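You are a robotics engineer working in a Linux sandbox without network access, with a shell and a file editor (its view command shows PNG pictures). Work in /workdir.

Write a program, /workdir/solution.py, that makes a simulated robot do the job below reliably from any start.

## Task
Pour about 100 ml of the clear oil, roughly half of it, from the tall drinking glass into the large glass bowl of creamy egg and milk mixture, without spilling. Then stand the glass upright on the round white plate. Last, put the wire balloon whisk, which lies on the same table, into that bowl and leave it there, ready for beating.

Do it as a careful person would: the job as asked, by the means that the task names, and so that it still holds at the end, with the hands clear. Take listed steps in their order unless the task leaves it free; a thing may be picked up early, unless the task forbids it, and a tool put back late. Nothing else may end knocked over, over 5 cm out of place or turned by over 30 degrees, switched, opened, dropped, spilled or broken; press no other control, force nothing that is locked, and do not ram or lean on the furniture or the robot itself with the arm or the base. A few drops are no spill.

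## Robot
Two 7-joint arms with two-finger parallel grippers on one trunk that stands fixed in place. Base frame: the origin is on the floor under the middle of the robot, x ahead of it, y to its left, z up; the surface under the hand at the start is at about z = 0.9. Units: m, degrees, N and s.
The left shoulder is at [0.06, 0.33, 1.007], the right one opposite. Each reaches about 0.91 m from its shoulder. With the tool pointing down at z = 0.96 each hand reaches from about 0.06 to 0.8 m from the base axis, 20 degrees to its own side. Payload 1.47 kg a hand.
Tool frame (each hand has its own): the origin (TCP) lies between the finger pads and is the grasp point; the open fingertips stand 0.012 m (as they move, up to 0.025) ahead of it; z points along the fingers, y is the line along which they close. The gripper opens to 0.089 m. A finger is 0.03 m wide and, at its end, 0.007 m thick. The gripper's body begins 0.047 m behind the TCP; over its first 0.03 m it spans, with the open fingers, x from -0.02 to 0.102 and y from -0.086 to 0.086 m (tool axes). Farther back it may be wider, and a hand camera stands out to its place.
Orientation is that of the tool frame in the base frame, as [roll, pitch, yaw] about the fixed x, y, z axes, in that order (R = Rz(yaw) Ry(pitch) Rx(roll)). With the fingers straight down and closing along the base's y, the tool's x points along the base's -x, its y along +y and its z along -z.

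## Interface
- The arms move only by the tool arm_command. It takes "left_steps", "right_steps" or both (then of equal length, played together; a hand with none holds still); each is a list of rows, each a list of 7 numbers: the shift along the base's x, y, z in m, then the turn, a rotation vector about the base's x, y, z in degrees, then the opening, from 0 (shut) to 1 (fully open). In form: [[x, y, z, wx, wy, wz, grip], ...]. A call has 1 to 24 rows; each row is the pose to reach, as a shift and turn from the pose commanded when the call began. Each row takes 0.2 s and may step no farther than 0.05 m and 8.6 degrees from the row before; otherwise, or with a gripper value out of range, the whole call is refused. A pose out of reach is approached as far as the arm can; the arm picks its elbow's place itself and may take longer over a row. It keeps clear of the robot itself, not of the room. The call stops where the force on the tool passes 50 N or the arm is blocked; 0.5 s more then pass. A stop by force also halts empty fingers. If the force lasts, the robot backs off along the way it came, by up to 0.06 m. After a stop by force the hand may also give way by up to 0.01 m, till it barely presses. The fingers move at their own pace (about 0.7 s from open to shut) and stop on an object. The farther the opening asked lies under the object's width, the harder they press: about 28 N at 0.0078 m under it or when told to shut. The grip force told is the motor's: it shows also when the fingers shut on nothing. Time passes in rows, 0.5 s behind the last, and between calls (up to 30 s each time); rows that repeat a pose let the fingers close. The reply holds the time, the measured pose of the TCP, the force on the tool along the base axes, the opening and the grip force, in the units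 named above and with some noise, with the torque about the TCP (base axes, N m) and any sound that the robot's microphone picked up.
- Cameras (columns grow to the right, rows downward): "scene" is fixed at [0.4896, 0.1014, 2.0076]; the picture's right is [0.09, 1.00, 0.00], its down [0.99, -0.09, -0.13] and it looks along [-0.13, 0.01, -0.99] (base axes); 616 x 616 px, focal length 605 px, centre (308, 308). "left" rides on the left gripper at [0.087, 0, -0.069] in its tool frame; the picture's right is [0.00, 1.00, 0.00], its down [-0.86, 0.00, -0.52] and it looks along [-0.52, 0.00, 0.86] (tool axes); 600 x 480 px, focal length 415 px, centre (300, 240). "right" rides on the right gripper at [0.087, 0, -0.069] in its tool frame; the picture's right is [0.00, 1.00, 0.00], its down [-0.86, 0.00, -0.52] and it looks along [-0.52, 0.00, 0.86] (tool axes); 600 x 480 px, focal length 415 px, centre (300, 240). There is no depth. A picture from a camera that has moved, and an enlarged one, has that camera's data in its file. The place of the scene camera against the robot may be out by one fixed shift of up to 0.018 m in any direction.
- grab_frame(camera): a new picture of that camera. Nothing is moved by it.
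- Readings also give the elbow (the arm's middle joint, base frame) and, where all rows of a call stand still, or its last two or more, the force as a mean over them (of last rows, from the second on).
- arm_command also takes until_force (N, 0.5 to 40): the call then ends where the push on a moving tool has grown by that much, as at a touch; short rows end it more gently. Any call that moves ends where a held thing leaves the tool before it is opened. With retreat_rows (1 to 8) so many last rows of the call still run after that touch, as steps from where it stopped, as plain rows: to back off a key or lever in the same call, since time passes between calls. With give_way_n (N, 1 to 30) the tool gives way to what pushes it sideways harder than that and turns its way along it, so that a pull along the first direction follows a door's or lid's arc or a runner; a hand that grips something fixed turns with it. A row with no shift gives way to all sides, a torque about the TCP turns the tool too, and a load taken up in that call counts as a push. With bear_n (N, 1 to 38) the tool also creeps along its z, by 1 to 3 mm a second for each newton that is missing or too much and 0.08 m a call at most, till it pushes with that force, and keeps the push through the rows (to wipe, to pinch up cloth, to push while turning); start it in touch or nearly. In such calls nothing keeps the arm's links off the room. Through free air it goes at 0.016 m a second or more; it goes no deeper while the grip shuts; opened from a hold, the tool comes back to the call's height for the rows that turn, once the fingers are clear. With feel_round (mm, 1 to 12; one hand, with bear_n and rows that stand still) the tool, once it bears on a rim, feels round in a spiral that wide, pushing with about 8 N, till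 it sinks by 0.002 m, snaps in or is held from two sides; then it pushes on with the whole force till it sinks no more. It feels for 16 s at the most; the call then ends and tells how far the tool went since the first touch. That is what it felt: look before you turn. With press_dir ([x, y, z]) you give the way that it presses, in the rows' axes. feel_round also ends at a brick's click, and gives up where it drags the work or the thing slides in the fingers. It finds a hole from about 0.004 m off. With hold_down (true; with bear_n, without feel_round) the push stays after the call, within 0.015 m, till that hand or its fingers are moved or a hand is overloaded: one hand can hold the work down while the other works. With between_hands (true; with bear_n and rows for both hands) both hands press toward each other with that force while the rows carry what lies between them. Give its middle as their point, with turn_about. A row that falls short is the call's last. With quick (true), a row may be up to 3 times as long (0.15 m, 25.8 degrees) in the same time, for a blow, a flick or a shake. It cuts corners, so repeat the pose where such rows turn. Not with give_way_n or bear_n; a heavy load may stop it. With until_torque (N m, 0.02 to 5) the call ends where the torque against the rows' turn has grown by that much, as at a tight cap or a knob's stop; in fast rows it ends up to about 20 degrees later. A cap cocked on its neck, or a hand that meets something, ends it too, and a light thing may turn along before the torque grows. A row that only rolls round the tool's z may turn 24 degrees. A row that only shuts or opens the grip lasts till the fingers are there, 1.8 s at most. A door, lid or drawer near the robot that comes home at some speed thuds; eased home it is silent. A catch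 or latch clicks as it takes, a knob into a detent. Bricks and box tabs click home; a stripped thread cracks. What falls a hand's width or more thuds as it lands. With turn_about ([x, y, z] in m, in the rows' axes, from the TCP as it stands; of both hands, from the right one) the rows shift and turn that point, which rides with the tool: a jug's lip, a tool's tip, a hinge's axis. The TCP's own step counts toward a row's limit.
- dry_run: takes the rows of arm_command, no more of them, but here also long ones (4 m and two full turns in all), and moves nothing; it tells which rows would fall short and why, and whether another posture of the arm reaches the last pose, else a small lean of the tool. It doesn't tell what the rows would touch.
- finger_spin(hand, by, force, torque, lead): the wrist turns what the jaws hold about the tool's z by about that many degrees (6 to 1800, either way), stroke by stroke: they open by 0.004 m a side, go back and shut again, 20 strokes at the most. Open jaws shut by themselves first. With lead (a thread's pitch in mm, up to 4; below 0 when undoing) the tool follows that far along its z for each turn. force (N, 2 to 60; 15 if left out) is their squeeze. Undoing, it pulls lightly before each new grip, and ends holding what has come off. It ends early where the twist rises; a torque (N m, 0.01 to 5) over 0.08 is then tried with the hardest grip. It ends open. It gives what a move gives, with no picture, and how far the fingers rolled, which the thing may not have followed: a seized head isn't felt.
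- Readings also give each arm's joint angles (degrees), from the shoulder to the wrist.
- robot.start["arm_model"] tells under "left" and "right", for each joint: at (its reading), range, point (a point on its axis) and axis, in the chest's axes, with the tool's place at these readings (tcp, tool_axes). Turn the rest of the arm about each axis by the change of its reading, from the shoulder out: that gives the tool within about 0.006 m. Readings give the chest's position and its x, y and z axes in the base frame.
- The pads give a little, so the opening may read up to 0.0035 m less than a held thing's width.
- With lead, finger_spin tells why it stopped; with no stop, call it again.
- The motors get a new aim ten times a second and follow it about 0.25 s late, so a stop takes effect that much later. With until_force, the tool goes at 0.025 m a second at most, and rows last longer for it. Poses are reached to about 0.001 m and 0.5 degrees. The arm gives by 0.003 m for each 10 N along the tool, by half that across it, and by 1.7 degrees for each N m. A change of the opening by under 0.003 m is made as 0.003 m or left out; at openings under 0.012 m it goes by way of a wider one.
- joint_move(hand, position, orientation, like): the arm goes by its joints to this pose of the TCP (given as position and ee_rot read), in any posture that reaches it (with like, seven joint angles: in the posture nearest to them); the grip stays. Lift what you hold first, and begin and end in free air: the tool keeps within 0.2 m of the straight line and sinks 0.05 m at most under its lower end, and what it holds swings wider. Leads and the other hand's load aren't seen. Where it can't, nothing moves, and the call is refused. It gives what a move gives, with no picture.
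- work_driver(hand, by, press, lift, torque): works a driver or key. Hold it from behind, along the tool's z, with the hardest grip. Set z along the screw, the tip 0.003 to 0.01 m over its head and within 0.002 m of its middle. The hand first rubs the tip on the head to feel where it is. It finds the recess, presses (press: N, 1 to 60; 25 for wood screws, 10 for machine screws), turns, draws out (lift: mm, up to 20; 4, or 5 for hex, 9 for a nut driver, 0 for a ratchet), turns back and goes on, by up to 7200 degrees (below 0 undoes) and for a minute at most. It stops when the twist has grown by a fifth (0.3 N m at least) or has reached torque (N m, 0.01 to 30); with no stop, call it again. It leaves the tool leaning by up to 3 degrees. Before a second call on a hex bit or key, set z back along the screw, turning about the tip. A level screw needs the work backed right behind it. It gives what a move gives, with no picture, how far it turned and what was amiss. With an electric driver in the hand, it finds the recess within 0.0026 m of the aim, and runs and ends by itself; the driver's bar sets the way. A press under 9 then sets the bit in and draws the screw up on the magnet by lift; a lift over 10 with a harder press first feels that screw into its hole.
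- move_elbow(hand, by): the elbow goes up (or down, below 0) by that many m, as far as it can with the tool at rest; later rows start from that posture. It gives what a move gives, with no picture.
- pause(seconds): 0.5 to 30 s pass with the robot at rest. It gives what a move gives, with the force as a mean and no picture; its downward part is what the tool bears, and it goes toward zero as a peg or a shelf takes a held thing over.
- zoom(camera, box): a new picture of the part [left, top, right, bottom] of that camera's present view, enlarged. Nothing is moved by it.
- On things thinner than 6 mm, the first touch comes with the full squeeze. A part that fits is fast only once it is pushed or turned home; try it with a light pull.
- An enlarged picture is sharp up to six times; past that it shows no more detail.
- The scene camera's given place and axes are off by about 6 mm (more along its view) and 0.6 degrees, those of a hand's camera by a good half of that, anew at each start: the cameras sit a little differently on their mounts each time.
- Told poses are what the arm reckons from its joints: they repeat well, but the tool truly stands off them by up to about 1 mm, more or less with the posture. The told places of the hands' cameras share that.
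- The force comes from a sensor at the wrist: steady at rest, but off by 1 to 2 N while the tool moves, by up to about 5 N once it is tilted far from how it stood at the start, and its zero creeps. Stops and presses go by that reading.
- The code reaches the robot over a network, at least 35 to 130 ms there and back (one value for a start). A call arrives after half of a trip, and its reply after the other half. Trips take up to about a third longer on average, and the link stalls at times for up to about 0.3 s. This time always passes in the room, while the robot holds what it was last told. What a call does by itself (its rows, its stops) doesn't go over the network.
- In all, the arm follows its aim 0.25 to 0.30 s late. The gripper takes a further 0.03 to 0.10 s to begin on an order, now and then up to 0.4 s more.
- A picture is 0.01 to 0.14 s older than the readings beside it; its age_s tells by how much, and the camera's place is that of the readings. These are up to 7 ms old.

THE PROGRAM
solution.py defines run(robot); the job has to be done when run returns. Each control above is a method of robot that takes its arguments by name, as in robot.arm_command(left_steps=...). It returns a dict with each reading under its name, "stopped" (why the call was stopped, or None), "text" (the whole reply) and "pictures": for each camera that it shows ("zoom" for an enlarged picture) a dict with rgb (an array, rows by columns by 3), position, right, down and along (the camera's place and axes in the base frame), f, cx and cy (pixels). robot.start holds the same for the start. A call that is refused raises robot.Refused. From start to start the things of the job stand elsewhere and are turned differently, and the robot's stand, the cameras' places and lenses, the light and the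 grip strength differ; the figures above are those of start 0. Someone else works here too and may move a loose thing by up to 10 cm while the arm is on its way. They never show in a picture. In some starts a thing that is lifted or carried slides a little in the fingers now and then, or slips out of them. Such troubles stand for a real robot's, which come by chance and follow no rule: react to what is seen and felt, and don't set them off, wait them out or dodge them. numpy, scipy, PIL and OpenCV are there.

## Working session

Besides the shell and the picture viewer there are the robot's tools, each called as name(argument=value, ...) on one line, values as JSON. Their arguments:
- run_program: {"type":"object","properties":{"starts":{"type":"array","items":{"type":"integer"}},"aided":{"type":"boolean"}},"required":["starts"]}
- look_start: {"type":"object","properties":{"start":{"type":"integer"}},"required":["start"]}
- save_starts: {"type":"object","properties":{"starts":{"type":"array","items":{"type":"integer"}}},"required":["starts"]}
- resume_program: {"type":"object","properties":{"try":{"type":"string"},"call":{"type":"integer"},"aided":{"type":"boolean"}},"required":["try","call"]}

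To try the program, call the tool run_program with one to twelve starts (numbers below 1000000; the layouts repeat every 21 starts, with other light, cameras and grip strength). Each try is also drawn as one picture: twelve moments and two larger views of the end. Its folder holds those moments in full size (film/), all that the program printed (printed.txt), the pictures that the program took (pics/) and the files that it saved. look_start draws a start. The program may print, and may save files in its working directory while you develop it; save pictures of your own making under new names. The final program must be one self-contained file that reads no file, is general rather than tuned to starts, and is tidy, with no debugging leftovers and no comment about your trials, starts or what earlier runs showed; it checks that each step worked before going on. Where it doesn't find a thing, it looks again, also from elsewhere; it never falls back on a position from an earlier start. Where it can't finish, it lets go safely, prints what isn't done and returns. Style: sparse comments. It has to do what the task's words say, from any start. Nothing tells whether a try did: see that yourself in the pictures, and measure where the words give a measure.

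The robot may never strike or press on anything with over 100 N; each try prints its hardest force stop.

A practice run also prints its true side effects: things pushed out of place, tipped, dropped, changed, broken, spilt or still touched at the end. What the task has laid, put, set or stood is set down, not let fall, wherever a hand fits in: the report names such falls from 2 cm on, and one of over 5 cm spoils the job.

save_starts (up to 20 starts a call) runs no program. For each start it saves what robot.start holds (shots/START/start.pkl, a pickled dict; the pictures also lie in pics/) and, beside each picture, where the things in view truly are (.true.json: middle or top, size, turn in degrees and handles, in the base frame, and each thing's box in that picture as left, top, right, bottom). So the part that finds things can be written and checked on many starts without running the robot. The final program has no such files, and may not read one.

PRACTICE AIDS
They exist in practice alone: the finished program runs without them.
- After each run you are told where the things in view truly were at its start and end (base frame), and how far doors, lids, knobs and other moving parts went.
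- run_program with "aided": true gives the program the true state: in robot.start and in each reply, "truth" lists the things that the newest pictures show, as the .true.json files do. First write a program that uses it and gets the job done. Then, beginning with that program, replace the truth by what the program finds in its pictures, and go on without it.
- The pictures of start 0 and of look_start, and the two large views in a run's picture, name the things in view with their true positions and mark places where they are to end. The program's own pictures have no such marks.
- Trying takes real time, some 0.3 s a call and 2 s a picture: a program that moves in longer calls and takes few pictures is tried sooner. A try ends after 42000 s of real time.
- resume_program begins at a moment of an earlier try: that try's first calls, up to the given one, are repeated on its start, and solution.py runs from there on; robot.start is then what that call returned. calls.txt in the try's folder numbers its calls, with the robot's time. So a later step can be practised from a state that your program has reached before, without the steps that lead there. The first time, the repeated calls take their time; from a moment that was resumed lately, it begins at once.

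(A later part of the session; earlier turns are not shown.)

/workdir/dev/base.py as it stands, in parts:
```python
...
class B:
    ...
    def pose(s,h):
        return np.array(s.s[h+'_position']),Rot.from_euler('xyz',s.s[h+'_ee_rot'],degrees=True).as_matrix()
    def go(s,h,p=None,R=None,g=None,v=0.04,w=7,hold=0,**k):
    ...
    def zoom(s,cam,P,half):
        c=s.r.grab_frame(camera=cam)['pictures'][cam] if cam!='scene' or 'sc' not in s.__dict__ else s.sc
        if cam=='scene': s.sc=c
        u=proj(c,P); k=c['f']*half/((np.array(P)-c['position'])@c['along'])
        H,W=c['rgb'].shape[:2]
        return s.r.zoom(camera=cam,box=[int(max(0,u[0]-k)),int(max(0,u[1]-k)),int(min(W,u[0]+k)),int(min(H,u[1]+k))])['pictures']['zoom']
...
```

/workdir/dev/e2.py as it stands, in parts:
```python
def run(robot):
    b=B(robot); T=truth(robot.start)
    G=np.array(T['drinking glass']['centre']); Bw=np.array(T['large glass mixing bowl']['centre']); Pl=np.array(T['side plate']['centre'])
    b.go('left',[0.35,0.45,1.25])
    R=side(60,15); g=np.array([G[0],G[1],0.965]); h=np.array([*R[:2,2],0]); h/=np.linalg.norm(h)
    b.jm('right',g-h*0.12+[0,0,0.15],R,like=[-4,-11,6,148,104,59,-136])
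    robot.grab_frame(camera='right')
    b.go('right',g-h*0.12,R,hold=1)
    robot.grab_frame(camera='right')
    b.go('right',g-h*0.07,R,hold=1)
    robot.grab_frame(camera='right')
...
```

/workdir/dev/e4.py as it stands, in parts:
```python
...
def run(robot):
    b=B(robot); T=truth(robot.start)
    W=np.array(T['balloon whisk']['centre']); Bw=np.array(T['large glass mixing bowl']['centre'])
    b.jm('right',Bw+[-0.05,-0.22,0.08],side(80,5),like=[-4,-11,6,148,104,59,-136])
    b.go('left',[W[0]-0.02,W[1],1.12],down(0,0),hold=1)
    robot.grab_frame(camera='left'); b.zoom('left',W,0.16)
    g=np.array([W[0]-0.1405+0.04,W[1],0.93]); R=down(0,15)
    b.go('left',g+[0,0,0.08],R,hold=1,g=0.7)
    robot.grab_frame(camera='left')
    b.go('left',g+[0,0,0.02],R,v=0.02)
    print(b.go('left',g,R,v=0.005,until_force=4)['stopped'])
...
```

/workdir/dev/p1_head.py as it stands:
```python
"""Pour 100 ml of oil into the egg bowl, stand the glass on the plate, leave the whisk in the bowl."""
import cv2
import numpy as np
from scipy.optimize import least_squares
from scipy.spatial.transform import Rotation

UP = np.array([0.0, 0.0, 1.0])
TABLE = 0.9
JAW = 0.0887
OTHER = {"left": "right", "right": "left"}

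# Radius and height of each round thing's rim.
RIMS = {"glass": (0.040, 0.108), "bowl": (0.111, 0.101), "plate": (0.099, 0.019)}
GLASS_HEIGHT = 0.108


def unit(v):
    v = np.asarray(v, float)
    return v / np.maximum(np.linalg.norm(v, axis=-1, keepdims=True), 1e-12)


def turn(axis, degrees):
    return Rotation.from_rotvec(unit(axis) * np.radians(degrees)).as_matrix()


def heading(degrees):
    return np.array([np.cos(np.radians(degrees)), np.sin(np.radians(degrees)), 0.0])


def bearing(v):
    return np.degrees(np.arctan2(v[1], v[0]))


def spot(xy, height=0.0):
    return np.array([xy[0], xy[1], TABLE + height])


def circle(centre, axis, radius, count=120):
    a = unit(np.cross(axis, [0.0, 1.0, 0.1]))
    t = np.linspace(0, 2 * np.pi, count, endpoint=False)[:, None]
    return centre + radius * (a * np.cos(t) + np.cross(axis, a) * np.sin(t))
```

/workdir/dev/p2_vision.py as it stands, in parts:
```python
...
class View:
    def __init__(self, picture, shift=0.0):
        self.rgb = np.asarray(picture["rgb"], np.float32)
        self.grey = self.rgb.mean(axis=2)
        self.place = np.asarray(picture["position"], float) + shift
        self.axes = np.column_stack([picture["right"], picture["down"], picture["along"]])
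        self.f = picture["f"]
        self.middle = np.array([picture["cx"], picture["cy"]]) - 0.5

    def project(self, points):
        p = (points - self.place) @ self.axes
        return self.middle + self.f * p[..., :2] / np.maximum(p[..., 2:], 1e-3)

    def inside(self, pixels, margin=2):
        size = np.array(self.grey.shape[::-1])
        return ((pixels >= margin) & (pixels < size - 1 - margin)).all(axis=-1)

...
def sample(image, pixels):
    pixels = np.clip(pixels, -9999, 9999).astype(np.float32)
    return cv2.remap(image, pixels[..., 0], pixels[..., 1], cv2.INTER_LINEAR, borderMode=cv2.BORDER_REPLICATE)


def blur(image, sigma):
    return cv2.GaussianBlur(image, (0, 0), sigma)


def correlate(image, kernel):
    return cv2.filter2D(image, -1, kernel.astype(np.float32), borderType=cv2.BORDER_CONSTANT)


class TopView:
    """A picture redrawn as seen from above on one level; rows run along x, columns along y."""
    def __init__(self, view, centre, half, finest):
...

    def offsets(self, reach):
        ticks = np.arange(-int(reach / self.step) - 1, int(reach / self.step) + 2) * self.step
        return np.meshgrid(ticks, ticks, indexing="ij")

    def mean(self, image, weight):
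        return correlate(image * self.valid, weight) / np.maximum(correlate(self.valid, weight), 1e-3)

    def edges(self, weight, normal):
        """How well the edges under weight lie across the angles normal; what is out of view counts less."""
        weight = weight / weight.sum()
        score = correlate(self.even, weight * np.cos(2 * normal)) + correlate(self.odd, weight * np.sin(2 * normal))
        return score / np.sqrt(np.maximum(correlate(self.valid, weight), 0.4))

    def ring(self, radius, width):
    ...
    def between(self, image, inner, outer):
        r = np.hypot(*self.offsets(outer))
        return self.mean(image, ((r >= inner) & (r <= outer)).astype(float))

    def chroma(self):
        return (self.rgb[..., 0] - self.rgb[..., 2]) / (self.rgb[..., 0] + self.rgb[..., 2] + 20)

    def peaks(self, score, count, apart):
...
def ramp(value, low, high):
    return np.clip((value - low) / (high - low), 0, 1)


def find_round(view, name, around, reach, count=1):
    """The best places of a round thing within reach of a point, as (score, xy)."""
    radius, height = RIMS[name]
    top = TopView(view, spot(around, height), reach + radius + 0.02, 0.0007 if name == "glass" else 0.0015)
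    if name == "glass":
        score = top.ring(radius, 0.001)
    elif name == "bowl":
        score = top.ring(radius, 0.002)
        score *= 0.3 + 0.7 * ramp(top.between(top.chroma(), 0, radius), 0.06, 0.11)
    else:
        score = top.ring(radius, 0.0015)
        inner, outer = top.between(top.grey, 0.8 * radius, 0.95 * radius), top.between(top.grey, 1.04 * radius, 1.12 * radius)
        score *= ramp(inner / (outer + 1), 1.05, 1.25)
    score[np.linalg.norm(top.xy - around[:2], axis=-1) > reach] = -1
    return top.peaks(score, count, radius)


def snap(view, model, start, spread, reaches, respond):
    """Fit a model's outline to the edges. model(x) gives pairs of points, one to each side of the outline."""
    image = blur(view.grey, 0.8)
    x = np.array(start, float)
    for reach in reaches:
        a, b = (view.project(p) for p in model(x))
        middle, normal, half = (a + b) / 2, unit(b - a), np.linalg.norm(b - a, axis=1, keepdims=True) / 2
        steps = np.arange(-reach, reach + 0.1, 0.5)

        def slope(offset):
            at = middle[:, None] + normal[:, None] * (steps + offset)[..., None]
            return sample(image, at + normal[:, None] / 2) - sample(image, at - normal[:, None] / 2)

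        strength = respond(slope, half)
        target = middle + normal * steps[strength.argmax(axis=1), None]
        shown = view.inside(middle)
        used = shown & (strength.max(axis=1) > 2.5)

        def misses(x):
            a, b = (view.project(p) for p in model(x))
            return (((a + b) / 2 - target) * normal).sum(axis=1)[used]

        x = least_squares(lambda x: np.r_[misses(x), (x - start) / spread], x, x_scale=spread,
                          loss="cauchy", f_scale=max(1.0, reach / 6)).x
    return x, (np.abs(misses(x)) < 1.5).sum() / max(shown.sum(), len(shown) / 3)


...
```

```bash
cd /workdir && cat > /tmp/t.py <<'EOF'
exec(open('dev/p1_head.py').read()+open('dev/p2_vision.py').read())
import pickle,json,time
np.set_printoptions(precision=5,suppress=True,linewidth=160)
D=[]
for i in range(40):
    s=pickle.load(open(f'shots/{i}/start.pkl','rb'))
    for h in ('left','right'):
        R=Rotation.from_euler('xyz',s[h+'_ee_rot'],degrees=True).as_matrix()
        D.append((View(s['pictures'][h]),np.array(s[h+'_position']),R))
def mk(p):
    zt,zp,xl,yo,xt,zp2=p
    edges = [((xt, 0.0475, zt), (xt, 0.0505, zt), (0, 0, 1)),
             ((0.011, 0.0444, zp), (-0.010, 0.0444, zp2), (0, 0, 1)),
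             ((xl, 0.0444, 0.006), (xl, 0.0444, -0.008), (0, -1, 0)),
             ((xt, yo, 0.009), (xt, yo, -0.001), (0, 1, 0))]
    points = np.vstack([np.linspace(a, b, 12) for a, b, _ in edges])
    out = np.repeat([n for _, _, n in edges], 12, axis=0)
    return tuple(np.vstack([p, p * [1, -1, 1]]) for p in (points - 1e-4 * out, points + 1e-4 * out))
p=np.array([0.0115,0.011,-0.015,0.0515,0.016,0.011])
# free shape, camera at nominal: the mean over all pictures gives the true outline
for it in range(3):
    finger_outline=lambda: mk(p)
    obs=[];X=[]
    for v,tcp,R in D:
        outline=mk(p)
        model=lambda x,o=outline:[tcp + (q@turn(UP,x[3]).T - x[:3]) @ R.T for q in o]
        x,sh=snap(v,model,np.zeros(4),np.array([0.003,0.003,0.003,0.3]),(30,12,6),lambda s,h:s(0)); X.append(np.r_[x,sh])
        a,b=(v.project(q) for q in model(x)); m=(a+b)/2; n=unit(b-a); st=np.arange(-8,8.1,.25)
        im=blur(v.grey,0.8); at=m[:,None]+n[:,None]*st[:,None]
        g=sample(im,at+n[:,None]/2)-sample(im,at-n[:,None]/2)
        obs.append((m+n*st[g.argmax(1),None],n))
    X=np.array(X); print(X.mean(0),X.std(0))
    def res(z):
        o=mk(z[:6]); c=(o[0]+o[1])/2; r=[]
        for k,((v,tcp,R),(t,n)) in enumerate(zip(D,obs)):
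            x=z[6+4*k:10+4*k]
            r.append(np.r_[np.arcsinh(((v.project(tcp+(c@turn(UP,x[3]).T-x[:3])@R.T)-t)*n).sum(1)),x/[.002,.002,.002,.3]])
        return np.concatenate(r+[[(z[4]-0.016)/0.0001]])
    from scipy.sparse import lil_matrix
    J=lil_matrix((100*80+1,6+320)); J[:,:6]=1
    for k in range(80): J[100*k:100*k+100,6+4*k:10+4*k]=1
    r=least_squares(res,np.r_[p,X[:,:4].ravel()],jac_sparsity=J,x_scale=np.r_[[.001]*6,[.002,.002,.002,.3]*80],max_nfev=20)
    p=r.x[:6]; print(p,np.median(r.fun[:-1].reshape(80,100)[:,:48],0).round(1))
EOF
python3 /tmp/t.py
```

```text
[ 0.00025 -0.00005  0.00049 -0.1211   0.69274] [0.00283 0.00224 0.00392 0.70771 0.13565]
[ 0.01025  0.01117 -0.01347  0.05135  0.01619  0.01111] [ 0.1  0.1  0.1  0.1  0.2 -0.  -0.  -0.  -0.1 -0.1 -0.1 -0.   0.1  0.  -0.1 -0.3 -0.1 -0.2 -0.1  0.  -0.3 -0.2 -0.1 -0.3  0.1  0.1  0.1  0.1  0.   0.1  0.
  0.  -0.1 -0.1  0.  -0.1  0.1  0.1  0.1  0.   0.1  0.1  0.   0.   0.1 -0.  -0.   0.1]
[ 0.00066 -0.00001 -0.00014  0.13177  0.78578] [0.00294 0.00236 0.00389 0.7036  0.14787]
[ 0.01015  0.01077 -0.01531  0.05129  0.01619  0.01063] [ 0.  -0.1 -0.  -0.  -0.  -0.  -0.  -0.  -0.1 -0.1 -0.1 -0.   0.2  0.2  0.1  0.1  0.1  0.5  0.1  0.1  0.3  0.   0.3  0.3 -0.1  0.  -0.   0.  -0.   0.   0.
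  0.1  0.   0.  -0.  -0.1  0.1 -0.   0.   0.  -0.   0.1 -0.  -0.  -0.  -0.  -0.1  0. ]
[ 0.00006 -0.      -0.00028  0.06112  0.68281] [0.00271 0.00229 0.00406 0.70944 0.12606]
[ 0.00946  0.01076 -0.01356  0.0511   0.01625  0.0107 ] [-0.1 -0.2 -0.2 -0.2 -0.1 -0.2 -0.2 -0.2 -0.2 -0.2 -0.2 -0.2  0.2  0.   0.2 -0.2  0.3  0.4  0.3  0.3  0.1  0.1  0.2  0.4  0.2  0.1 -0.  -0.  -0.1  0.   0.1
 -0.1 -0.1  0.  -0.1 -0.1  0.3  0.  -0.2 -0.   0.   0.  -0.1 -0.1 -0.  -0.1 -0.  -0.1]
```

```bash
cd /workdir && cat > /tmp/t2.py <<'EOF'
src=open('/tmp/t.py').read().split('# free shape')[0]
exec(src)
p=np.array([0.0102,0.0108,-0.0145,0.0513,0.0162,0.0107]); ims=[]
for v,tcp,R in D[:12]:
    outline=mk(p)
    model=lambda x,o=outline:[tcp + (q@turn(UP,x[3]).T - x[:3]) @ R.T for q in o]
    x,sh=snap(v,model,np.zeros(4),np.array([0.003,0.003,0.003,0.3]),(30,12,6),lambda s,h:s(0))
    a,b=(v.project(q) for q in model(x)); m=(a+b)/2; n=unit(b-a); st=np.arange(-8,8.1,.25)
    im=blur(v.grey,0.8); at=m[:,None]+n[:,None]*st[:,None]
    g=sample(im,at+n[:,None]/2)-sample(im,at-n[:,None]/2)
    print((x*[1000,1000,1000,1]).round(1),round(sh,2),np.median(st[g.argmax(1)].reshape(8,12),1))
    I=cv2.resize(v.rgb[280:,:,::-1].astype(np.uint8),None,fx=1.5,fy=1.5)
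    for u in m: cv2.circle(I,(int(u[0]*1.5),int((u[1]-280)*1.5)),1,(0,0,255),-1)
    ims.append(I)
cv2.imwrite('/tmp/a.png',np.vstack([np.hstack(ims[i:i+2]) for i in (0,2,4)]))
EOF
python3 /tmp/t2.py
```

```text
[-2.9 -3.   2.3  0.1] 0.88 [ 0.5   -0.25  -1.375  2.5    0.75   0.    -1.5    2.375]
[ 1.6  0.7 -0.4  0.4] 0.86 [-1.75   0.875 -0.25  -1.    -1.     1.375  0.    -0.75 ]
[ 2.8 -1.1 -8.2  0.9] 0.59 [-4.    -4.75  -1.875  2.    -8.    -8.    -0.875  2.   ]
[ 1.3  7.2 -8.2 -0.5] 0.72 [-6.    -7.625 -2.     3.    -4.5   -5.75  -1.875  2.375]
[-0.9  2.1  4.  -0.9] 0.62 [-5.5   -1.75   0.5   -0.5   -1.5   -2.625 -2.625  1.5  ]
[ 1.7 -2.6 -2.1 -0.4] 0.97 [-1.     1.375  0.125 -1.25  -1.     2.125  0.    -0.875]
[-6.1  4.   5.  -0.1] 0.88 [-2.     2.625  0.5   -2.    -3.     1.25   0.75  -2.5  ]
[ 2.5 -1.5 -2.8  0.2] 0.76 [ 1.     0.625 -1.     1.5    0.5   -0.125 -1.875  3.25 ]
[ 3.1 -3.5  0.4  2.1] 0.5 [-0.5    2.5   -0.5   -2.125 -0.375 -0.25   0.375  1.5  ]
[-1.1 -4.9  7.5  0.8] 0.74 [-0.5   -1.125 -2.125  1.5   -4.75  -4.875 -1.25   2.75 ]
[-6.2 -0.9  9.1 -0.2] 0.93 [-1.125  2.875  0.625 -1.25  -0.75   0.    -0.75   0.25 ]
[ 6.2 -0.7 -4.5 -0.6] 0.52 [ 1.    -1.25  -1.25   0.25   2.    -0.5   -1.375  1.125]
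```

View /tmp/a.png

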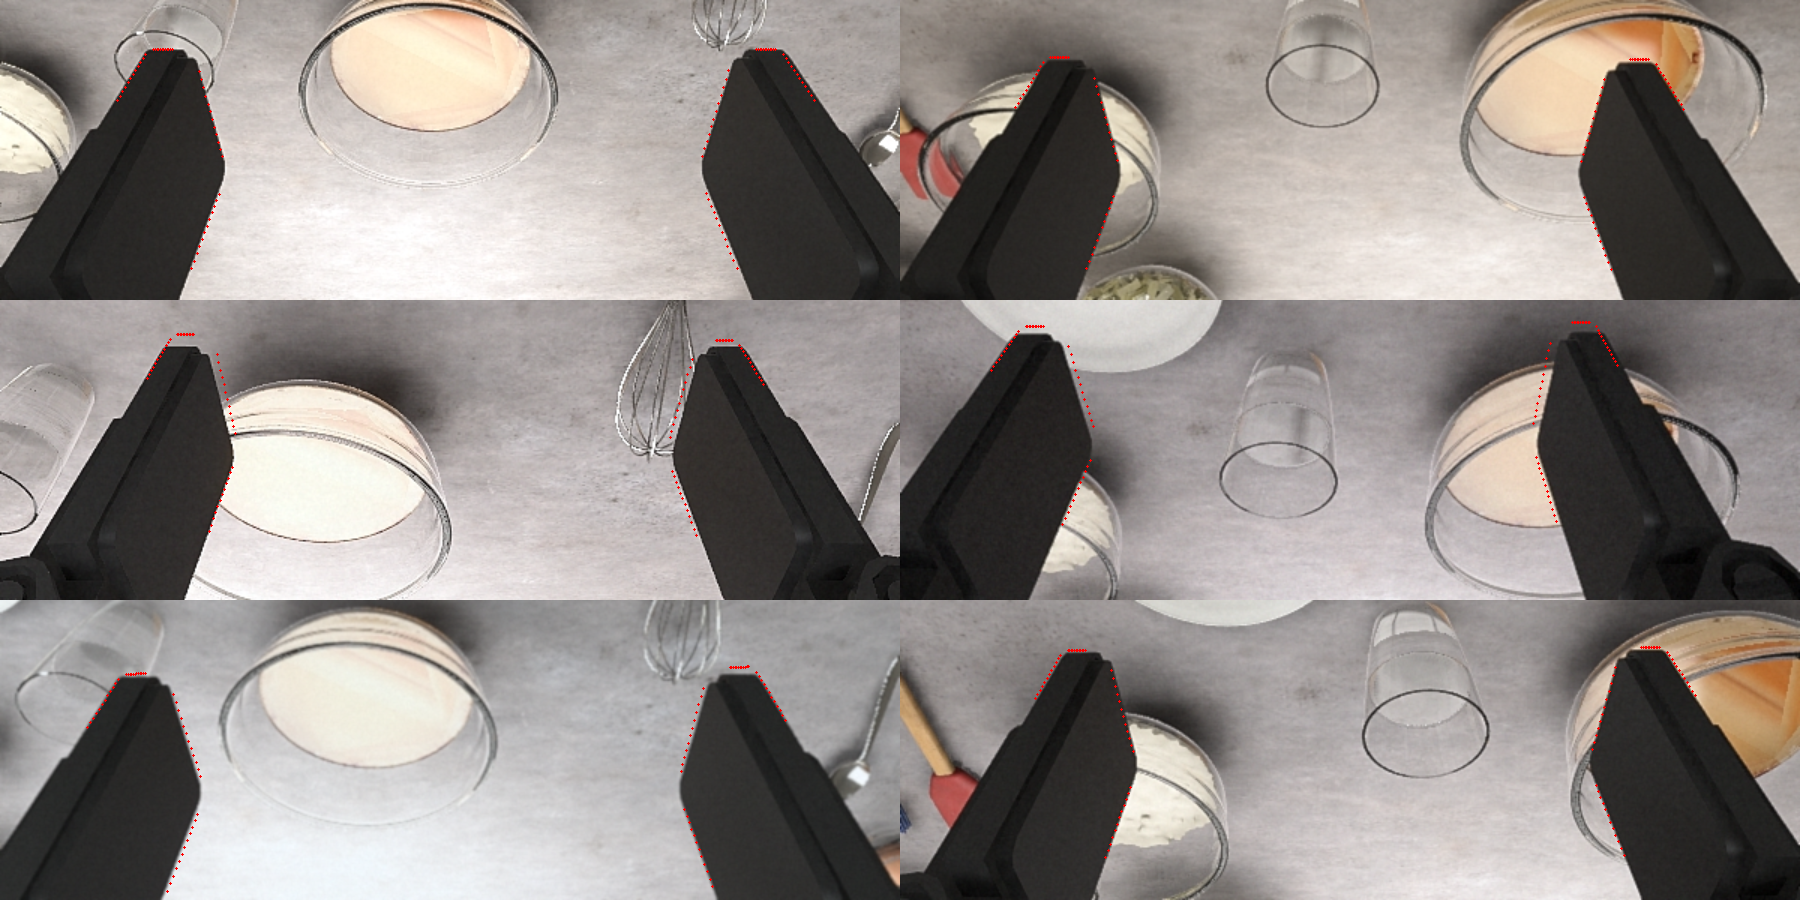

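```bash
cd /workdir && python3 - <<'EOF'
s=open('dev/p2_vision.py').read()
i=s.index('def snap(')
s=s[:i]+'''def across(view, points, ahead, aside):
    """An outline in the picture: its pixels, its normals (toward aside) and how far aside lies along them."""
    pixels = view.project(points)
    normal = unit(view.project(points + 1e-4 * unit(ahead)) - pixels)[:, ::-1] * [1, -1]
    width = ((view.project(points + aside) - pixels) * normal).sum(axis=1, keepdims=True)
    return pixels, normal * np.where(width < 0, -1, 1), np.abs(width)


def snap(view, model, start, spread, reaches, respond):
    """Fit the outline model(x) to the picture's edges. Gives x and the share of the outline that fits."""
    image = blur(view.grey, 0.8)
    x = np.array(start, float)
    for reach in reaches:
        pixels, normal, width = across(view, *model(x))
        steps = np.arange(-reach, reach + 0.1, 0.5)

        def slope(offset):
            at = pixels[:, None] + normal[:, None] * (steps + offset)[..., None]
            return sample(image, at + normal[:, None] / 2) - sample(image, at - normal[:, None] / 2)

        def misses(x):
            return ((view.project(model(x)[0]) - target) * normal).sum(axis=1)[used]

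        strength = respond(slope, width)
        target = pixels + normal * steps[strength.argmax(axis=1), None]
        shown = view.inside(pixels)
        used = shown & (strength.max(axis=1) > 2.5)
        x = least_squares(lambda x: np.r_[misses(x), (x - start) / spread], x, x_scale=spread,
                          loss="cauchy", f_scale=max(1.0, reach / 6)).x
    return x, (np.abs(misses(x)) < 1.5).sum() / max(shown.sum(), len(shown) / 3)


def finger_outline():
    """Straight edges of the open fingers in the tool frame: points, directions and outward sides."""
    edges = [((0.016, 0.0475, 0.0102), (0.016, 0.0505, 0.0102), (0, 0, 1)),
             ((0.011, 0.0444, 0.0108), (-0.010, 0.0444, 0.0108), (0, 0, 1)),
             ((-0.0145, 0.0444, 0.006), (-0.0145, 0.0444, -0.008), (0, -1, 0)),
             ((0.016, 0.0513, 0.009), (0.016, 0.0513, -0.001), (0, 1, 0))]
    parts = (np.vstack([np.linspace(a, b, 12) for a, b, _ in edges]),
             np.repeat([np.subtract(b, a) for a, b, _ in edges], 12, axis=0),
             np.repeat([side for _, _, side in edges], 12, axis=0) * 1e-4)
    return [np.vstack([p, p * [1, -1, 1]]) for p in parts]


def camera_offset(view, tcp, axes):
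    """How far a hand's camera sits off its told place (tool frame), judged by the open fingers."""
    points, ahead, aside = finger_outline()

    def model(x):
        rolled = axes @ turn(UP, x[3])
        return tcp - axes @ x[:3] + points @ rolled.T, ahead @ rolled.T, aside @ rolled.T

    x, share = snap(view, model, np.zeros(4), np.array([0.003, 0.003, 0.003, 0.3]), (30, 20, 10, 5, 3),
                    lambda slope, width: slope(0))
    return x[:3], share
'''
s=s.replace('''        score *= ramp(inner / (outer + 1), 1.05, 1.25)
''','''        score *= ramp(inner / (outer + 1), 1.05, 1.25)
        score *= 1 - 0.8 * ramp(top.between(top.gx ** 2 + top.gy ** 2, 0, 0.9 * radius), 0.15, 0.3)
''')
open('dev/p2_vision.py','w').write(s)
EOF
cat > /tmp/t.py <<'EOF'
exec(open('dev/p1_head.py').read()+open('dev/p2_vision.py').read())
import pickle,json,time
np.set_printoptions(precision=5,suppress=True,linewidth=160)
D=[]
for i in range(40):
    s=pickle.load(open(f'shots/{i}/start.pkl','rb'))
    for h in ('left','right'):
        R=Rotation.from_euler('xyz',s[h+'_ee_rot'],degrees=True).as_matrix()
        D.append((View(s['pictures'][h]),np.array(s[h+'_position']),R))
def mk(p):
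    zt,zp,xl,yo,xt,zp2=p
    edges = [((xt, 0.0475, zt), (xt, 0.0505, zt), (0, 0, 1)),
             ((0.011, 0.0444, zp), (-0.010, 0.0444, zp2), (0, 0, 1)),
             ((xl, 0.0444, 0.006), (xl, 0.0444, -0.008), (0, -1, 0)),
             ((xt, yo, 0.009), (xt, yo, -0.001), (0, 1, 0))]
    parts = (np.vstack([np.linspace(a, b, 12) for a, b, _ in edges]),
             np.repeat([np.subtract(b, a) for a, b, _ in edges], 12, axis=0),
             np.repeat([side for _, _, side in edges], 12, axis=0) * 1e-4)
    return [np.vstack([p, p * [1, -1, 1]]) for p in parts]
p=np.array([0.0102,0.0108,-0.0145,0.0513,0.016,0.0108])
for it in range(4):
    obs=[];X=[]
    for v,tcp,R in D:
        o=mk(p)
        model=lambda x:(tcp-R@x[:3]+o[0]@(R@turn(UP,x[3])).T,o[1]@R.T,o[2]@R.T)
        x,sh=snap(v,model,np.zeros(4),np.array([0.003,0.003,0.003,0.3]),(30,20,10,5,3),lambda s,h:s(0)); X.append(np.r_[x,sh])
        m,n,_=across(v,*model(x)); st=np.arange(-8,8.1,.25)
        im=blur(v.grey,0.8); at=m[:,None]+n[:,None]*st[:,None]
        g=sample(im,at+n[:,None]/2)-sample(im,at-n[:,None]/2)
        obs.append((m+n*st[g.argmax(1),None],n))
    X=np.array(X); print(X.mean(0),X.std(0),X[:,4].min())
    def res(z):
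        c=mk(z[:6])[0]; r=[]
        for k,((v,tcp,R),(t,n)) in enumerate(zip(D,obs)):
            x=z[6+4*k:10+4*k]
            r.append(np.r_[np.arcsinh(((v.project(tcp+(c@turn(UP,x[3]).T-x[:3])@R.T)-t)*n).sum(1)),x/[.002,.002,.002,.3]])
        return np.concatenate(r+[[(z[4]-0.016)/0.0001]])
    from scipy.sparse import lil_matrix
    J=lil_matrix((100*80+1,6+320)); J[:,:6]=1
    for k in range(80): J[100*k:100*k+100,6+4*k:10+4*k]=1
    r=least_squares(res,np.r_[p,X[:,:4].ravel()],jac_sparsity=J,x_scale=np.r_[[.001]*6,[.002,.002,.002,.3]*80],max_nfev=20)
    p=r.x[:6]; print(p)
EOF
python3 /tmp/t.py
```

```text
[-0.00002 -0.00002  0.0004   0.04912  0.98566] [0.00257 0.00218 0.00362 0.77113 0.05294] 0.5520833333333334
[ 0.00976  0.01076 -0.0143   0.05138  0.01598  0.01069]
[-0.00001 -0.00002  0.00005  0.04627  0.98633] [0.00257 0.00219 0.00363 0.76433 0.0564 ] 0.5208333333333334
[ 0.00978  0.01077 -0.01428  0.05139  0.01598  0.01068]
[ 0.      -0.00002  0.00005  0.04765  0.98646] [0.00257 0.00219 0.00363 0.76616 0.05618] 0.5208333333333334
[ 0.00973  0.01077 -0.01432  0.05136  0.01599  0.01068]
[-0.00003 -0.00002  0.00005  0.0473   0.98554] [0.00257 0.00219 0.00363 0.76656 0.05608] 0.53125
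[ 0.00976  0.01077 -0.0143   0.05137  0.01598  0.01069]
```

```bash
cd /workdir && python3 - <<'EOF'
s=open('dev/p2_vision.py').read()
s=s.replace('''    def __init__(self, picture, shift=0.0):
''','''    def __init__(self, picture, mount=(0.0, 0.0, 0.0, 0.0)):
''').replace('''        self.place = np.asarray(picture["position"], float) + shift
        self.axes = np.column_stack([picture["right"], picture["down"], picture["along"]])
''','''        told = np.column_stack([picture["right"], picture["down"], picture["along"]])
        self.place = picture["position"] + told @ mount[:3]
        self.axes = told @ turn(UP, mount[3])
''')
s=s.replace('0.0102), (0.016, 0.0505, 0.0102)','0.0098), (0.016, 0.0505, 0.0098)').replace('-0.0145','-0.0143').replace('0.0513','0.0514')
i=s.index('def camera_offset')
s=s[:i]+'''def camera_mount(view, tcp, axes):
    """A hand camera's shift and roll off its told pose, judged by the open fingers, and the share that fits."""
    points, ahead, aside = (p @ axes.T for p in finger_outline())
    seen = (tcp + points - view.place) @ view.axes

    def model(x):
        return view.place + (seen - x[:3]) @ turn(UP, x[3]) @ view.axes.T, ahead, aside

    return snap(view, model, np.zeros(4), np.array([0.003, 0.003, 0.004, 0.6]), (36, 24, 12, 6, 3),
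                lambda slope, width: slope(0))
'''
open('dev/p2_vision.py','w').write(s)
EOF
cat > dev/lib.py <<'EOF'
exec(open('/workdir/dev/p1_head.py').read()+open('/workdir/dev/p2_vision.py').read())
import pickle,json,time,glob
np.set_printoptions(precision=4,suppress=True,linewidth=170)
N={'glass':'drinking glass','bowl':'large glass mixing bowl','plate':'side plate','whisk':'balloon whisk'}
def pic(f):
    d={k:(np.array(v) if isinstance(v,list) else v) for k,v in json.load(open(f.replace('.png','.json'))).items()}
    d['rgb']=cv2.imread(f)[...,::-1].copy(); return d
def start(i):
    s=pickle.load(open(f'/workdir/shots/{i}/start.pkl','rb'))
    return s,{t['name']:t for t in json.load(open(f'/workdir/shots/{i}/pics/000_scene.true.json'))['things']}
def mount(s,h):
    R=Rotation.from_euler('xyz',s[h+'_ee_rot'],degrees=True).as_matrix()
    return camera_mount(View(s['pictures'][h]),np.array(s[h+'_position']),R)
EOF
cat > /tmp/t.py <<'EOF'
exec(open('dev/lib.py').read())
E=[];M=[]
for i in range(40):
    s,T=start(i); m,sh=mount(s,'right'); M.append(np.r_[m,sh]); g=np.array(T[N['glass']]['centre'])[:2]
    a=find_round(View(s['pictures']['right']),'glass',g,0.1,2); b=find_round(View(s['pictures']['right'],m),'glass',g,0.1,2)
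    if b[0][0]>0.5: E.append(np.r_[a[0][1]-g,b[0][1]-g,b[0][0],b[1][0]])
E=np.array(E); print(len(E),E.mean(0),E.std(0)); print(np.std(M,0),np.min(M,0))
s,T=start(0); m,_=mount(s,'left')
ims=[]
for f in ('005_left','008_left'):
    v=View(pic(f'runs/007_start0/pics/{f}.png'),m)
    xs=np.arange(0.29,0.62,0.00025); ys=np.arange(0.38,0.48,0.00025)
    X,Y=np.meshgrid(xs,ys); Z=0.922+(X-0.451)*np.tan(np.radians(5))
    I=sample(v.rgb,v.project(np.dstack([X,Y,Z])))[...,::-1].astype(np.uint8).copy()
    for k in range(-14,15):
        u=int((0.451+k*0.01-0.29)/0.00025); cv2.line(I,(u,0),(u,20 if k%5 else 40),(0,0,255))
    for k in range(-4,5): cv2.line(I,(0,200+40*k),(20,200+40*k),(0,0,255))
    ims.append(I)
cv2.imwrite('/tmp/a.png',np.vstack(ims))
EOF
python3 /tmp/t.py
```

```text
34 [ 0.001  -0.0006  0.0013 -0.0006  0.8132  0.1765] [0.0054 0.0031 0.0025 0.0015 0.0391 0.0178]
[0.0025 0.0023 0.0038 0.3233 0.0284] [-0.0062 -0.0059 -0.0057 -0.4816  0.8333]
```

View /tmp/a.png

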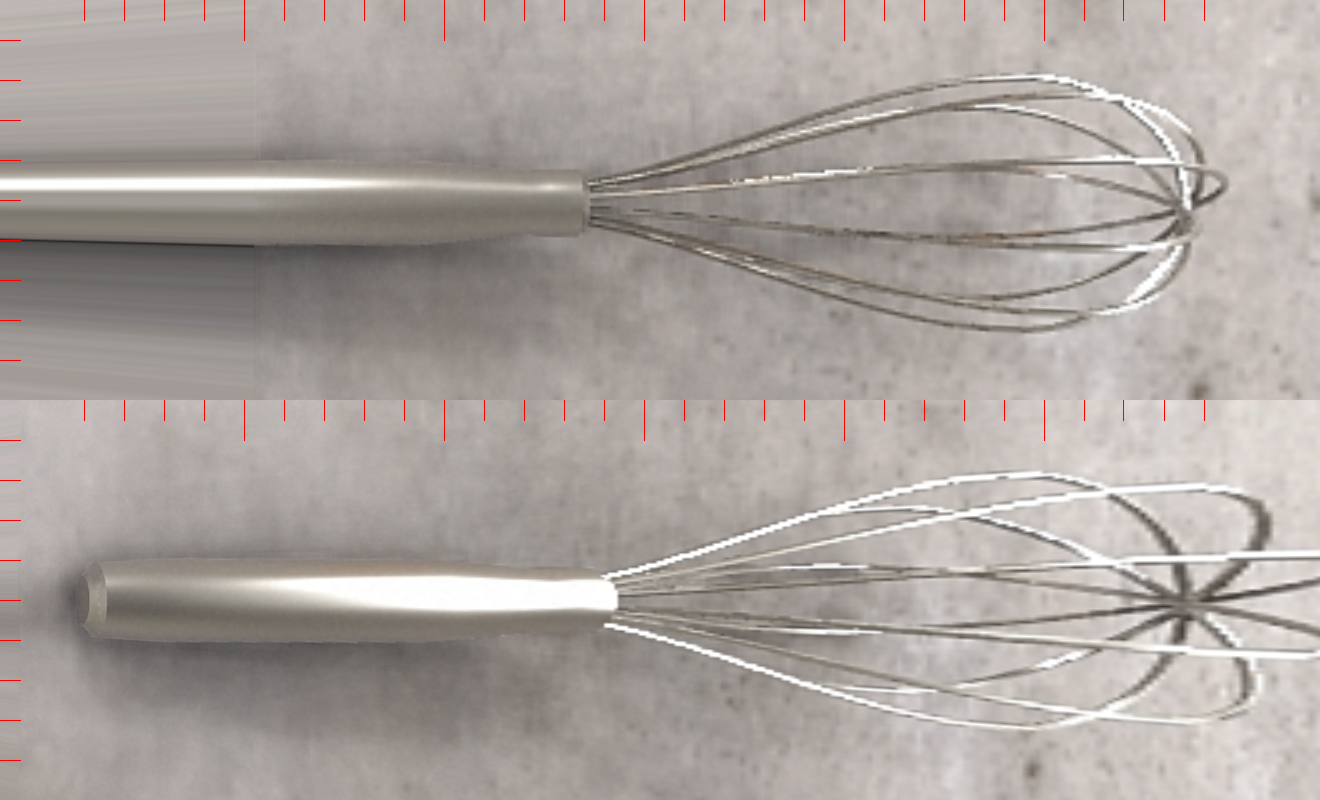

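```bash
cd /workdir && python3 - <<'EOF'
s=open('dev/p1_head.py').read()
s=s.replace('''GLASS_HEIGHT = 0.108
''','''GLASS_HEIGHT = 0.108

# The whisk's radius along its axis, from the handle's end to the tip, and how it lies on a table.
WHISK_ALONG = np.array([-0.140, -0.050, -0.025, -0.015, 0.030, 0.070, 0.095, 0.115, 0.130, 0.138])
WHISK_RADIUS = np.array([0.0105, 0.0105, 0.008, 0.006, 0.019, 0.029, 0.032, 0.028, 0.017, 0.0])
WHISK_HEIGHT, WHISK_SLOPE = 0.022, 5.0
''')
open('dev/p1_head.py','w').write(s)
s=open('dev/p2_vision.py').read()
i=s.index('def across(')
s=s[:i]+'''def whisk_score(top, yaw):
    x, y = top.offsets(0.165)
    c, s, _ = heading(yaw)
    along, side = c * x + s * y, c * y - s * x
    radius = np.interp(along, WHISK_ALONG, WHISK_RADIUS)
    widening = (np.interp(along + 0.005, WHISK_ALONG, WHISK_RADIUS) - np.interp(along - 0.005, WHISK_ALONG, WHISK_RADIUS)) / 0.01
    normal = np.radians(yaw + 90) + np.arctan(widening * side / np.maximum(radius, 0.005))
    gap = np.abs(side) - radius
    handle = (along > -0.138) & (along < -0.02) & (gap < 0.001)
    wires = (along > -0.01) & (along < 0.115) & (gap < 0.001)
    around = (np.abs(along) < 0.125) & (gap > 0.003) & (gap < 0.012) | (np.abs(along + 0.15) < 0.008) & (gap < 0.002)
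    parts = [top.edges(handle * 1.0, normal), top.edges(wires * (side > 0.004) * 1.0, normal),
             top.edges(wires * (side < -0.004) * 1.0, normal)]
    score = np.prod(np.maximum(parts, 0), axis=0) ** (1 / 3) - 0.7 * np.maximum(top.edges(around * 1.0, normal), 0)
    return score * (1 - ramp(top.mean(top.chroma(), handle * 1.0), 0.12, 0.2))


def find_whisk(view, around, reach):
    """The best place of the lying whisk within reach of a point, as (score, xy of its middle, yaw toward the tip)."""
    def best(centre, reach, finest, yaws):
        top = TopView(view, spot(centre, WHISK_HEIGHT), reach + 0.17, finest)
        near = np.linalg.norm(top.xy - centre[:2], axis=-1) <= reach
        return max((top.peaks(np.where(near, whisk_score(top, yaw), -1), 1, 0)[0] + (yaw,) for yaw in yaws), key=lambda f: f[0])

    _, xy, yaw = best(around, reach, 0.002, np.arange(0, 360, 6))
    return best(xy, 0.015, 0.001, yaw + np.arange(-5, 5.1, 1))


'''+s[i:]
s+='''

def fit_rim(view, centre, axis, lean):
    """The glass's rim near a guess: its centre, its axis (free by about lean degrees) and the share that fits."""
    a = unit(np.cross(axis, [0.0, 1.0, 0.1]))
    b = np.cross(axis, a)
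    spokes = circle(0, axis, 1)

    def leaning(x):
        return Rotation.from_rotvec(np.radians(x[3] * a + x[4] * b)).as_matrix()

    def model(x):
        out = spokes @ leaning(x).T
        return centre + x[:3] + RIMS["glass"][0] * out, np.cross(leaning(x) @ axis, out), 0.001 * out

    def band(slope, width):
        return 2 * np.sqrt(np.abs(slope(-width) * slope(width))) + 0.3 * (slope(width) - slope(-width))

    x, share = snap(view, model, np.zeros(5), np.array([0.01, 0.01, 0.01, lean, lean]), (40, 24, 12, 6, 3), band)
    return centre + x[:3], leaning(x) @ axis, share
'''
open('dev/p2_vision.py','w').write(s)
EOF
cat > /tmp/t.py <<'EOF'
exec(open('dev/lib.py').read())
s,T=start(0); m,_=mount(s,'right'); ims=[]
for f,c in (('003',[.55,-.07,1.008]),('006',[.55,-.07,1.008]),('008',[.55,-.07,1.008]),('010',[.55,-.07,1.008]),('023',[.55,-.07,1.148]),('127',[.43,-.21,1.148])):
    v=View(pic(f'runs/005_start0/pics/{f}_right.png'),m)
    for lean in (0.3,5):
        C,ax,sh=fit_rim(v,np.array(c)+[.003,-.002,.002],UP,lean); print(f,C,ax,sh)
    I=v.rgb[...,::-1].astype(np.uint8).copy()
    for r in (0.039,0.041):
        for u in v.project(circle(C,ax,r)): I[min(479,max(0,int(round(u[1])))),min(599,int(round(u[0])))]=(0,0,255)
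    ims.append(I)
cv2.imwrite('/tmp/a.png',np.vstack([np.hstack(ims[:3]),np.hstack(ims[3:])]))
for i in range(0,40,2):
    s,T=start(i); t=time.time()
    v=View(s['pictures']['scene']); w=np.array(T[N['whisk']]['centre'])[:2]
    b=find_round(v,'bowl',np.array([.6,0]),0.7)[0][1]-T[N['bowl']]['centre'][:2]
    p=find_round(v,'plate',np.array([.6,0]),0.7,2)
    f=find_whisk(v,np.array([.6,0]),0.7); t=time.time()-t
    g=find_whisk(v,np.array([.6,-.4]),0.5)
    h=find_whisk(View(s['pictures']['left'],mount(s,'left')[0]),w,0.15)
    print(i,round(f[0],2),((f[1]-w-b)*1000).round(),f[2],'other',round(g[0],2),'hand',round(h[0],2),((h[1]-w)*1000).round(),h[2],'plate',round(p[0][0],2),((p[0][1]-b-T[N['plate']]['centre'][:2])*1000).round(),round(p[1][0],2),round(t,1))
EOF
python3 /tmp/t.py
```

```text
Still running in the background as job /tmp/bash_jobs.1000/8f4aa1a23090 (pid 1785).
```

View /tmp/a.png

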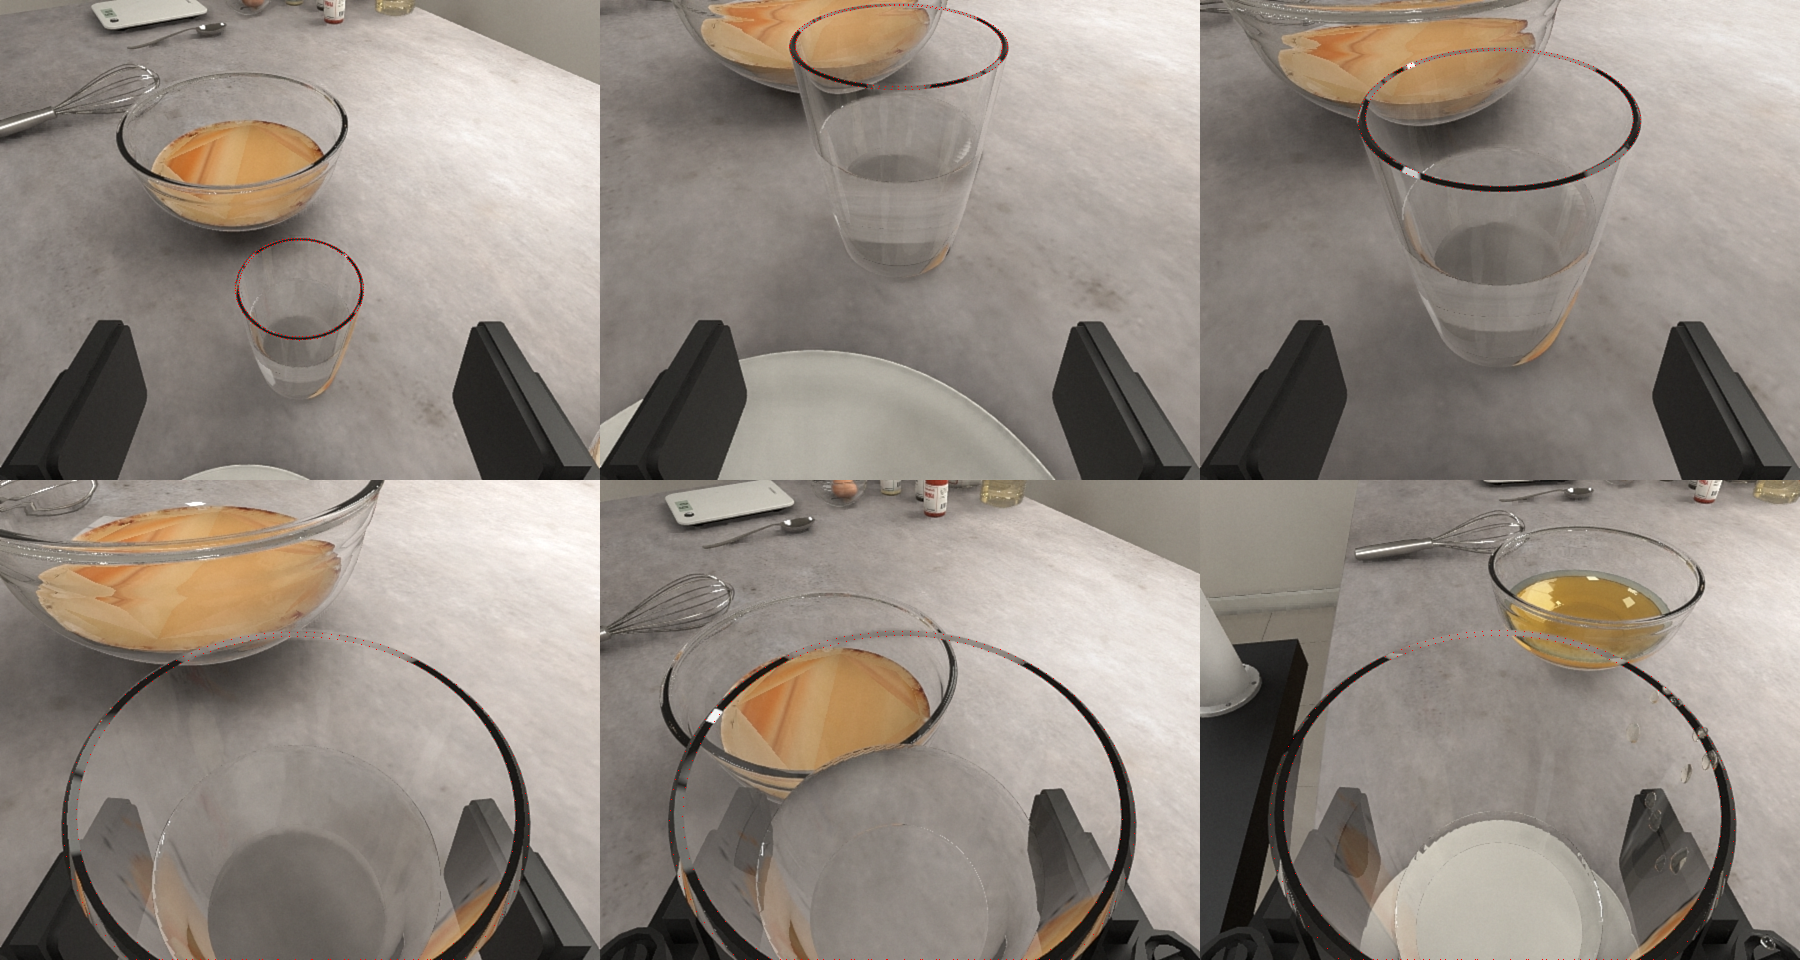

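```bash
sleep 200; cat /tmp/bash_jobs.1000/8f4aa1a23090/stdout; cat /tmp/bash_jobs.1000/8f4aa1a23090/rc
```

```text
cat: /tmp/bash_jobs.1000/8f4aa1a23090/rc: No such file or directory
```

```bash
kill -- -$(cat /tmp/bash_jobs.1000/8f4aa1a23090/pid); cd /workdir && python3 - <<'EOF'
s=open('dev/p2_vision.py').read()
s=s.replace('''    def offsets(self, reach):''','''    def pool(self, step):
        size = tuple(int(n * self.step / step) for n in self.grey.shape)
        self.step *= self.grey.shape[0] / size[0]
        for name in ("xy", "valid", "rgb", "grey", "even", "odd"):
            setattr(self, name, cv2.resize(getattr(self, name), size, interpolation=cv2.INTER_AREA))
        return self

    def offsets(self, reach):''')
s=s.replace('''        """How well the edges under weight lie across the angles normal; what is out of view counts less."""
        weight = weight / weight.sum()
        score = correlate(self.even, weight * np.cos(2 * normal)) + correlate(self.odd, weight * np.sin(2 * normal))
        return score / np.sqrt(np.maximum(correlate(self.valid, weight), 0.4))
''','''        """How well the edges under weight lie across the angles normal."""
        weight = weight / weight.sum()
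        return correlate(self.even, weight * np.cos(2 * normal)) + correlate(self.odd, weight * np.sin(2 * normal))
''')
s=s.replace('''    score = np.prod(np.maximum(parts, 0), axis=0) ** (1 / 3) - 0.7 * np.maximum(top.edges(around * 1.0, normal), 0)
    return score * (1 - ramp(top.mean(top.chroma(), handle * 1.0), 0.12, 0.2))
''','''    score = np.cbrt(np.prod(np.maximum(parts, 0), axis=0)) - 0.7 * np.maximum(top.edges(around * 1.0, normal), 0)
    return score * (1 - ramp(correlate(top.chroma(), handle / handle.sum()), 0.12, 0.2))
''')
i=s.index('    def best(centre'); j=s.index('def across(')
s=s[:i]+'''    def best(centre, reach, step, yaws):
        top = TopView(view, spot(centre, WHISK_HEIGHT), reach + 0.17, 0.0008)
        top.pool(max(step, top.step))
        near = np.linalg.norm(top.xy - centre[:2], axis=-1) <= reach
        scores = np.array([np.where(near, whisk_score(top, yaw), -1) for yaw in yaws])
        k, *at = np.unravel_index(scores.argmax(), scores.shape)
        return float(scores.max()), top.xy[tuple(at)], yaws[k]

    _, xy, yaw = best(around, reach, 0.005, np.arange(0, 360, 8))
    return best(xy, 0.02, 0.0015, yaw + np.arange(-6, 6.1, 1.5))


'''+s[j:]
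open('dev/p2_vision.py','w').write(s)
EOF
sed -i 's/range(0,40,2)/range(0,40,3)/' /tmp/t.py; timeout 500 python3 -u /tmp/t.py
```

```text
003 [ 0.55   -0.0704  1.0061] [ 0.0019 -0.0005  1.    ] 0.975
003 [ 0.55   -0.0706  1.0062] [ 0.008  -0.0032  1.    ] 0.9833333333333333
006 [ 0.5511 -0.0698  1.007 ] [ 0.0033 -0.0023  1.    ] 0.9083333333333333
006 [ 0.5511 -0.0699  1.007 ] [ 0.0037 -0.0025  1.    ] 0.9333333333333333
008 [ 0.5509 -0.0701  1.0071] [ 0.0033 -0.0034  1.    ] 0.9583333333333334
008 [ 0.5509 -0.0701  1.0071] [ 0.0036 -0.0039  1.    ] 0.95
010 [ 0.5511 -0.0709  1.0071] [0.0075 0.0059 1.    ] 0.8787878787878788
010 [ 0.5511 -0.0708  1.0071] [0.0077 0.0081 0.9999] 0.8484848484848485
023 [ 0.5521 -0.0702  1.147 ] [0.012  0.0065 0.9999] 0.91
023 [ 0.5521 -0.0702  1.147 ] [0.0125 0.0079 0.9999] 0.92
127 [ 0.4317 -0.2095  1.1474] [0.0056 0.0064 1.    ] 0.9
127 [ 0.4317 -0.2095  1.1474] [0.0061 0.0062 1.    ] 0.89
0 0.41 [-202. -645.] 270.5 other 0.41 hand 0.36 [-11.  -0.] 3.5 plate 0.88 [7. 1.] 0.3 6.7
3 0.34 [-289. -711.] 270.5 other 0.35 hand 0.37 [-9. -3.] 6.5 plate 0.93 [1. 5.] 0.36 6.3
6 0.29 [-153. -682.] 80.0 other 0.28 hand 0.39 [-5. -4.] 5.0 plate 0.84 [-4.  0.] 0.24 6.0
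9 0.31 [ 0. -2.] 0.0 other 0.24 hand 0.38 [-9. -2.] 5.0 plate 0.58 [1. 2.] 0.39 5.9
12 0.23 [-21. -13.] 174.5 other 0.19 hand 0.31 [-14.  -4.] 3.5 plate 0.91 [0. 0.] 0.31 6.0
15 0.32 [ 4. -1.] 0.0 other 0.32 hand 0.34 [-34.  -3.] 3.5 plate 0.93 [-2.  3.] 0.33 6.2
18 0.26 [-150. -552.] 272.0 other 0.26 hand 0.36 [-3.  1.] 2.0 plate 0.85 [-3. -3.] 0.22 6.0
21 0.36 [-204. -186.] 264.0 other 0.31 hand 0.37 [-12.  -7.] 5.0 plate 0.88 [2. 3.] 0.19 6.0
24 0.44 [-0. -4.] 1.5 other 0.4 hand 0.35 [-11.   2.] 3.0 plate 0.91 [ 4. -2.] 0.25 5.7
27 0.42 [-146. -714.] 85.0 other 0.42 hand 0.36 [-12.  -5.] 5.0 plate 0.93 [1. 3.] 0.31 5.5
30 0.42 [ 5. -4.] 0.0 other 0.36 hand 0.36 [-14.  -3.] 5.0 plate 0.74 [2. 4.] 0.47 5.4
33 0.4 [-195. -878.] 270.0 other 0.4 hand 0.31 [-10.  -7.] 3.5 plate 0.92 [5. 6.] 0.29 5.3
36 0.32 [-177. -753.] 272.0 other 0.35 hand 0.38 [-2. -1.] 1.5 plate 0.92 [1. 1.] 0.14 5.3
39 0.4 [-176.    5.] 0.0 other 0.34 hand 0.4 [-11.  -7.] 5.0 plate 0.92 [-6.  0.] 0.4 5.4
```

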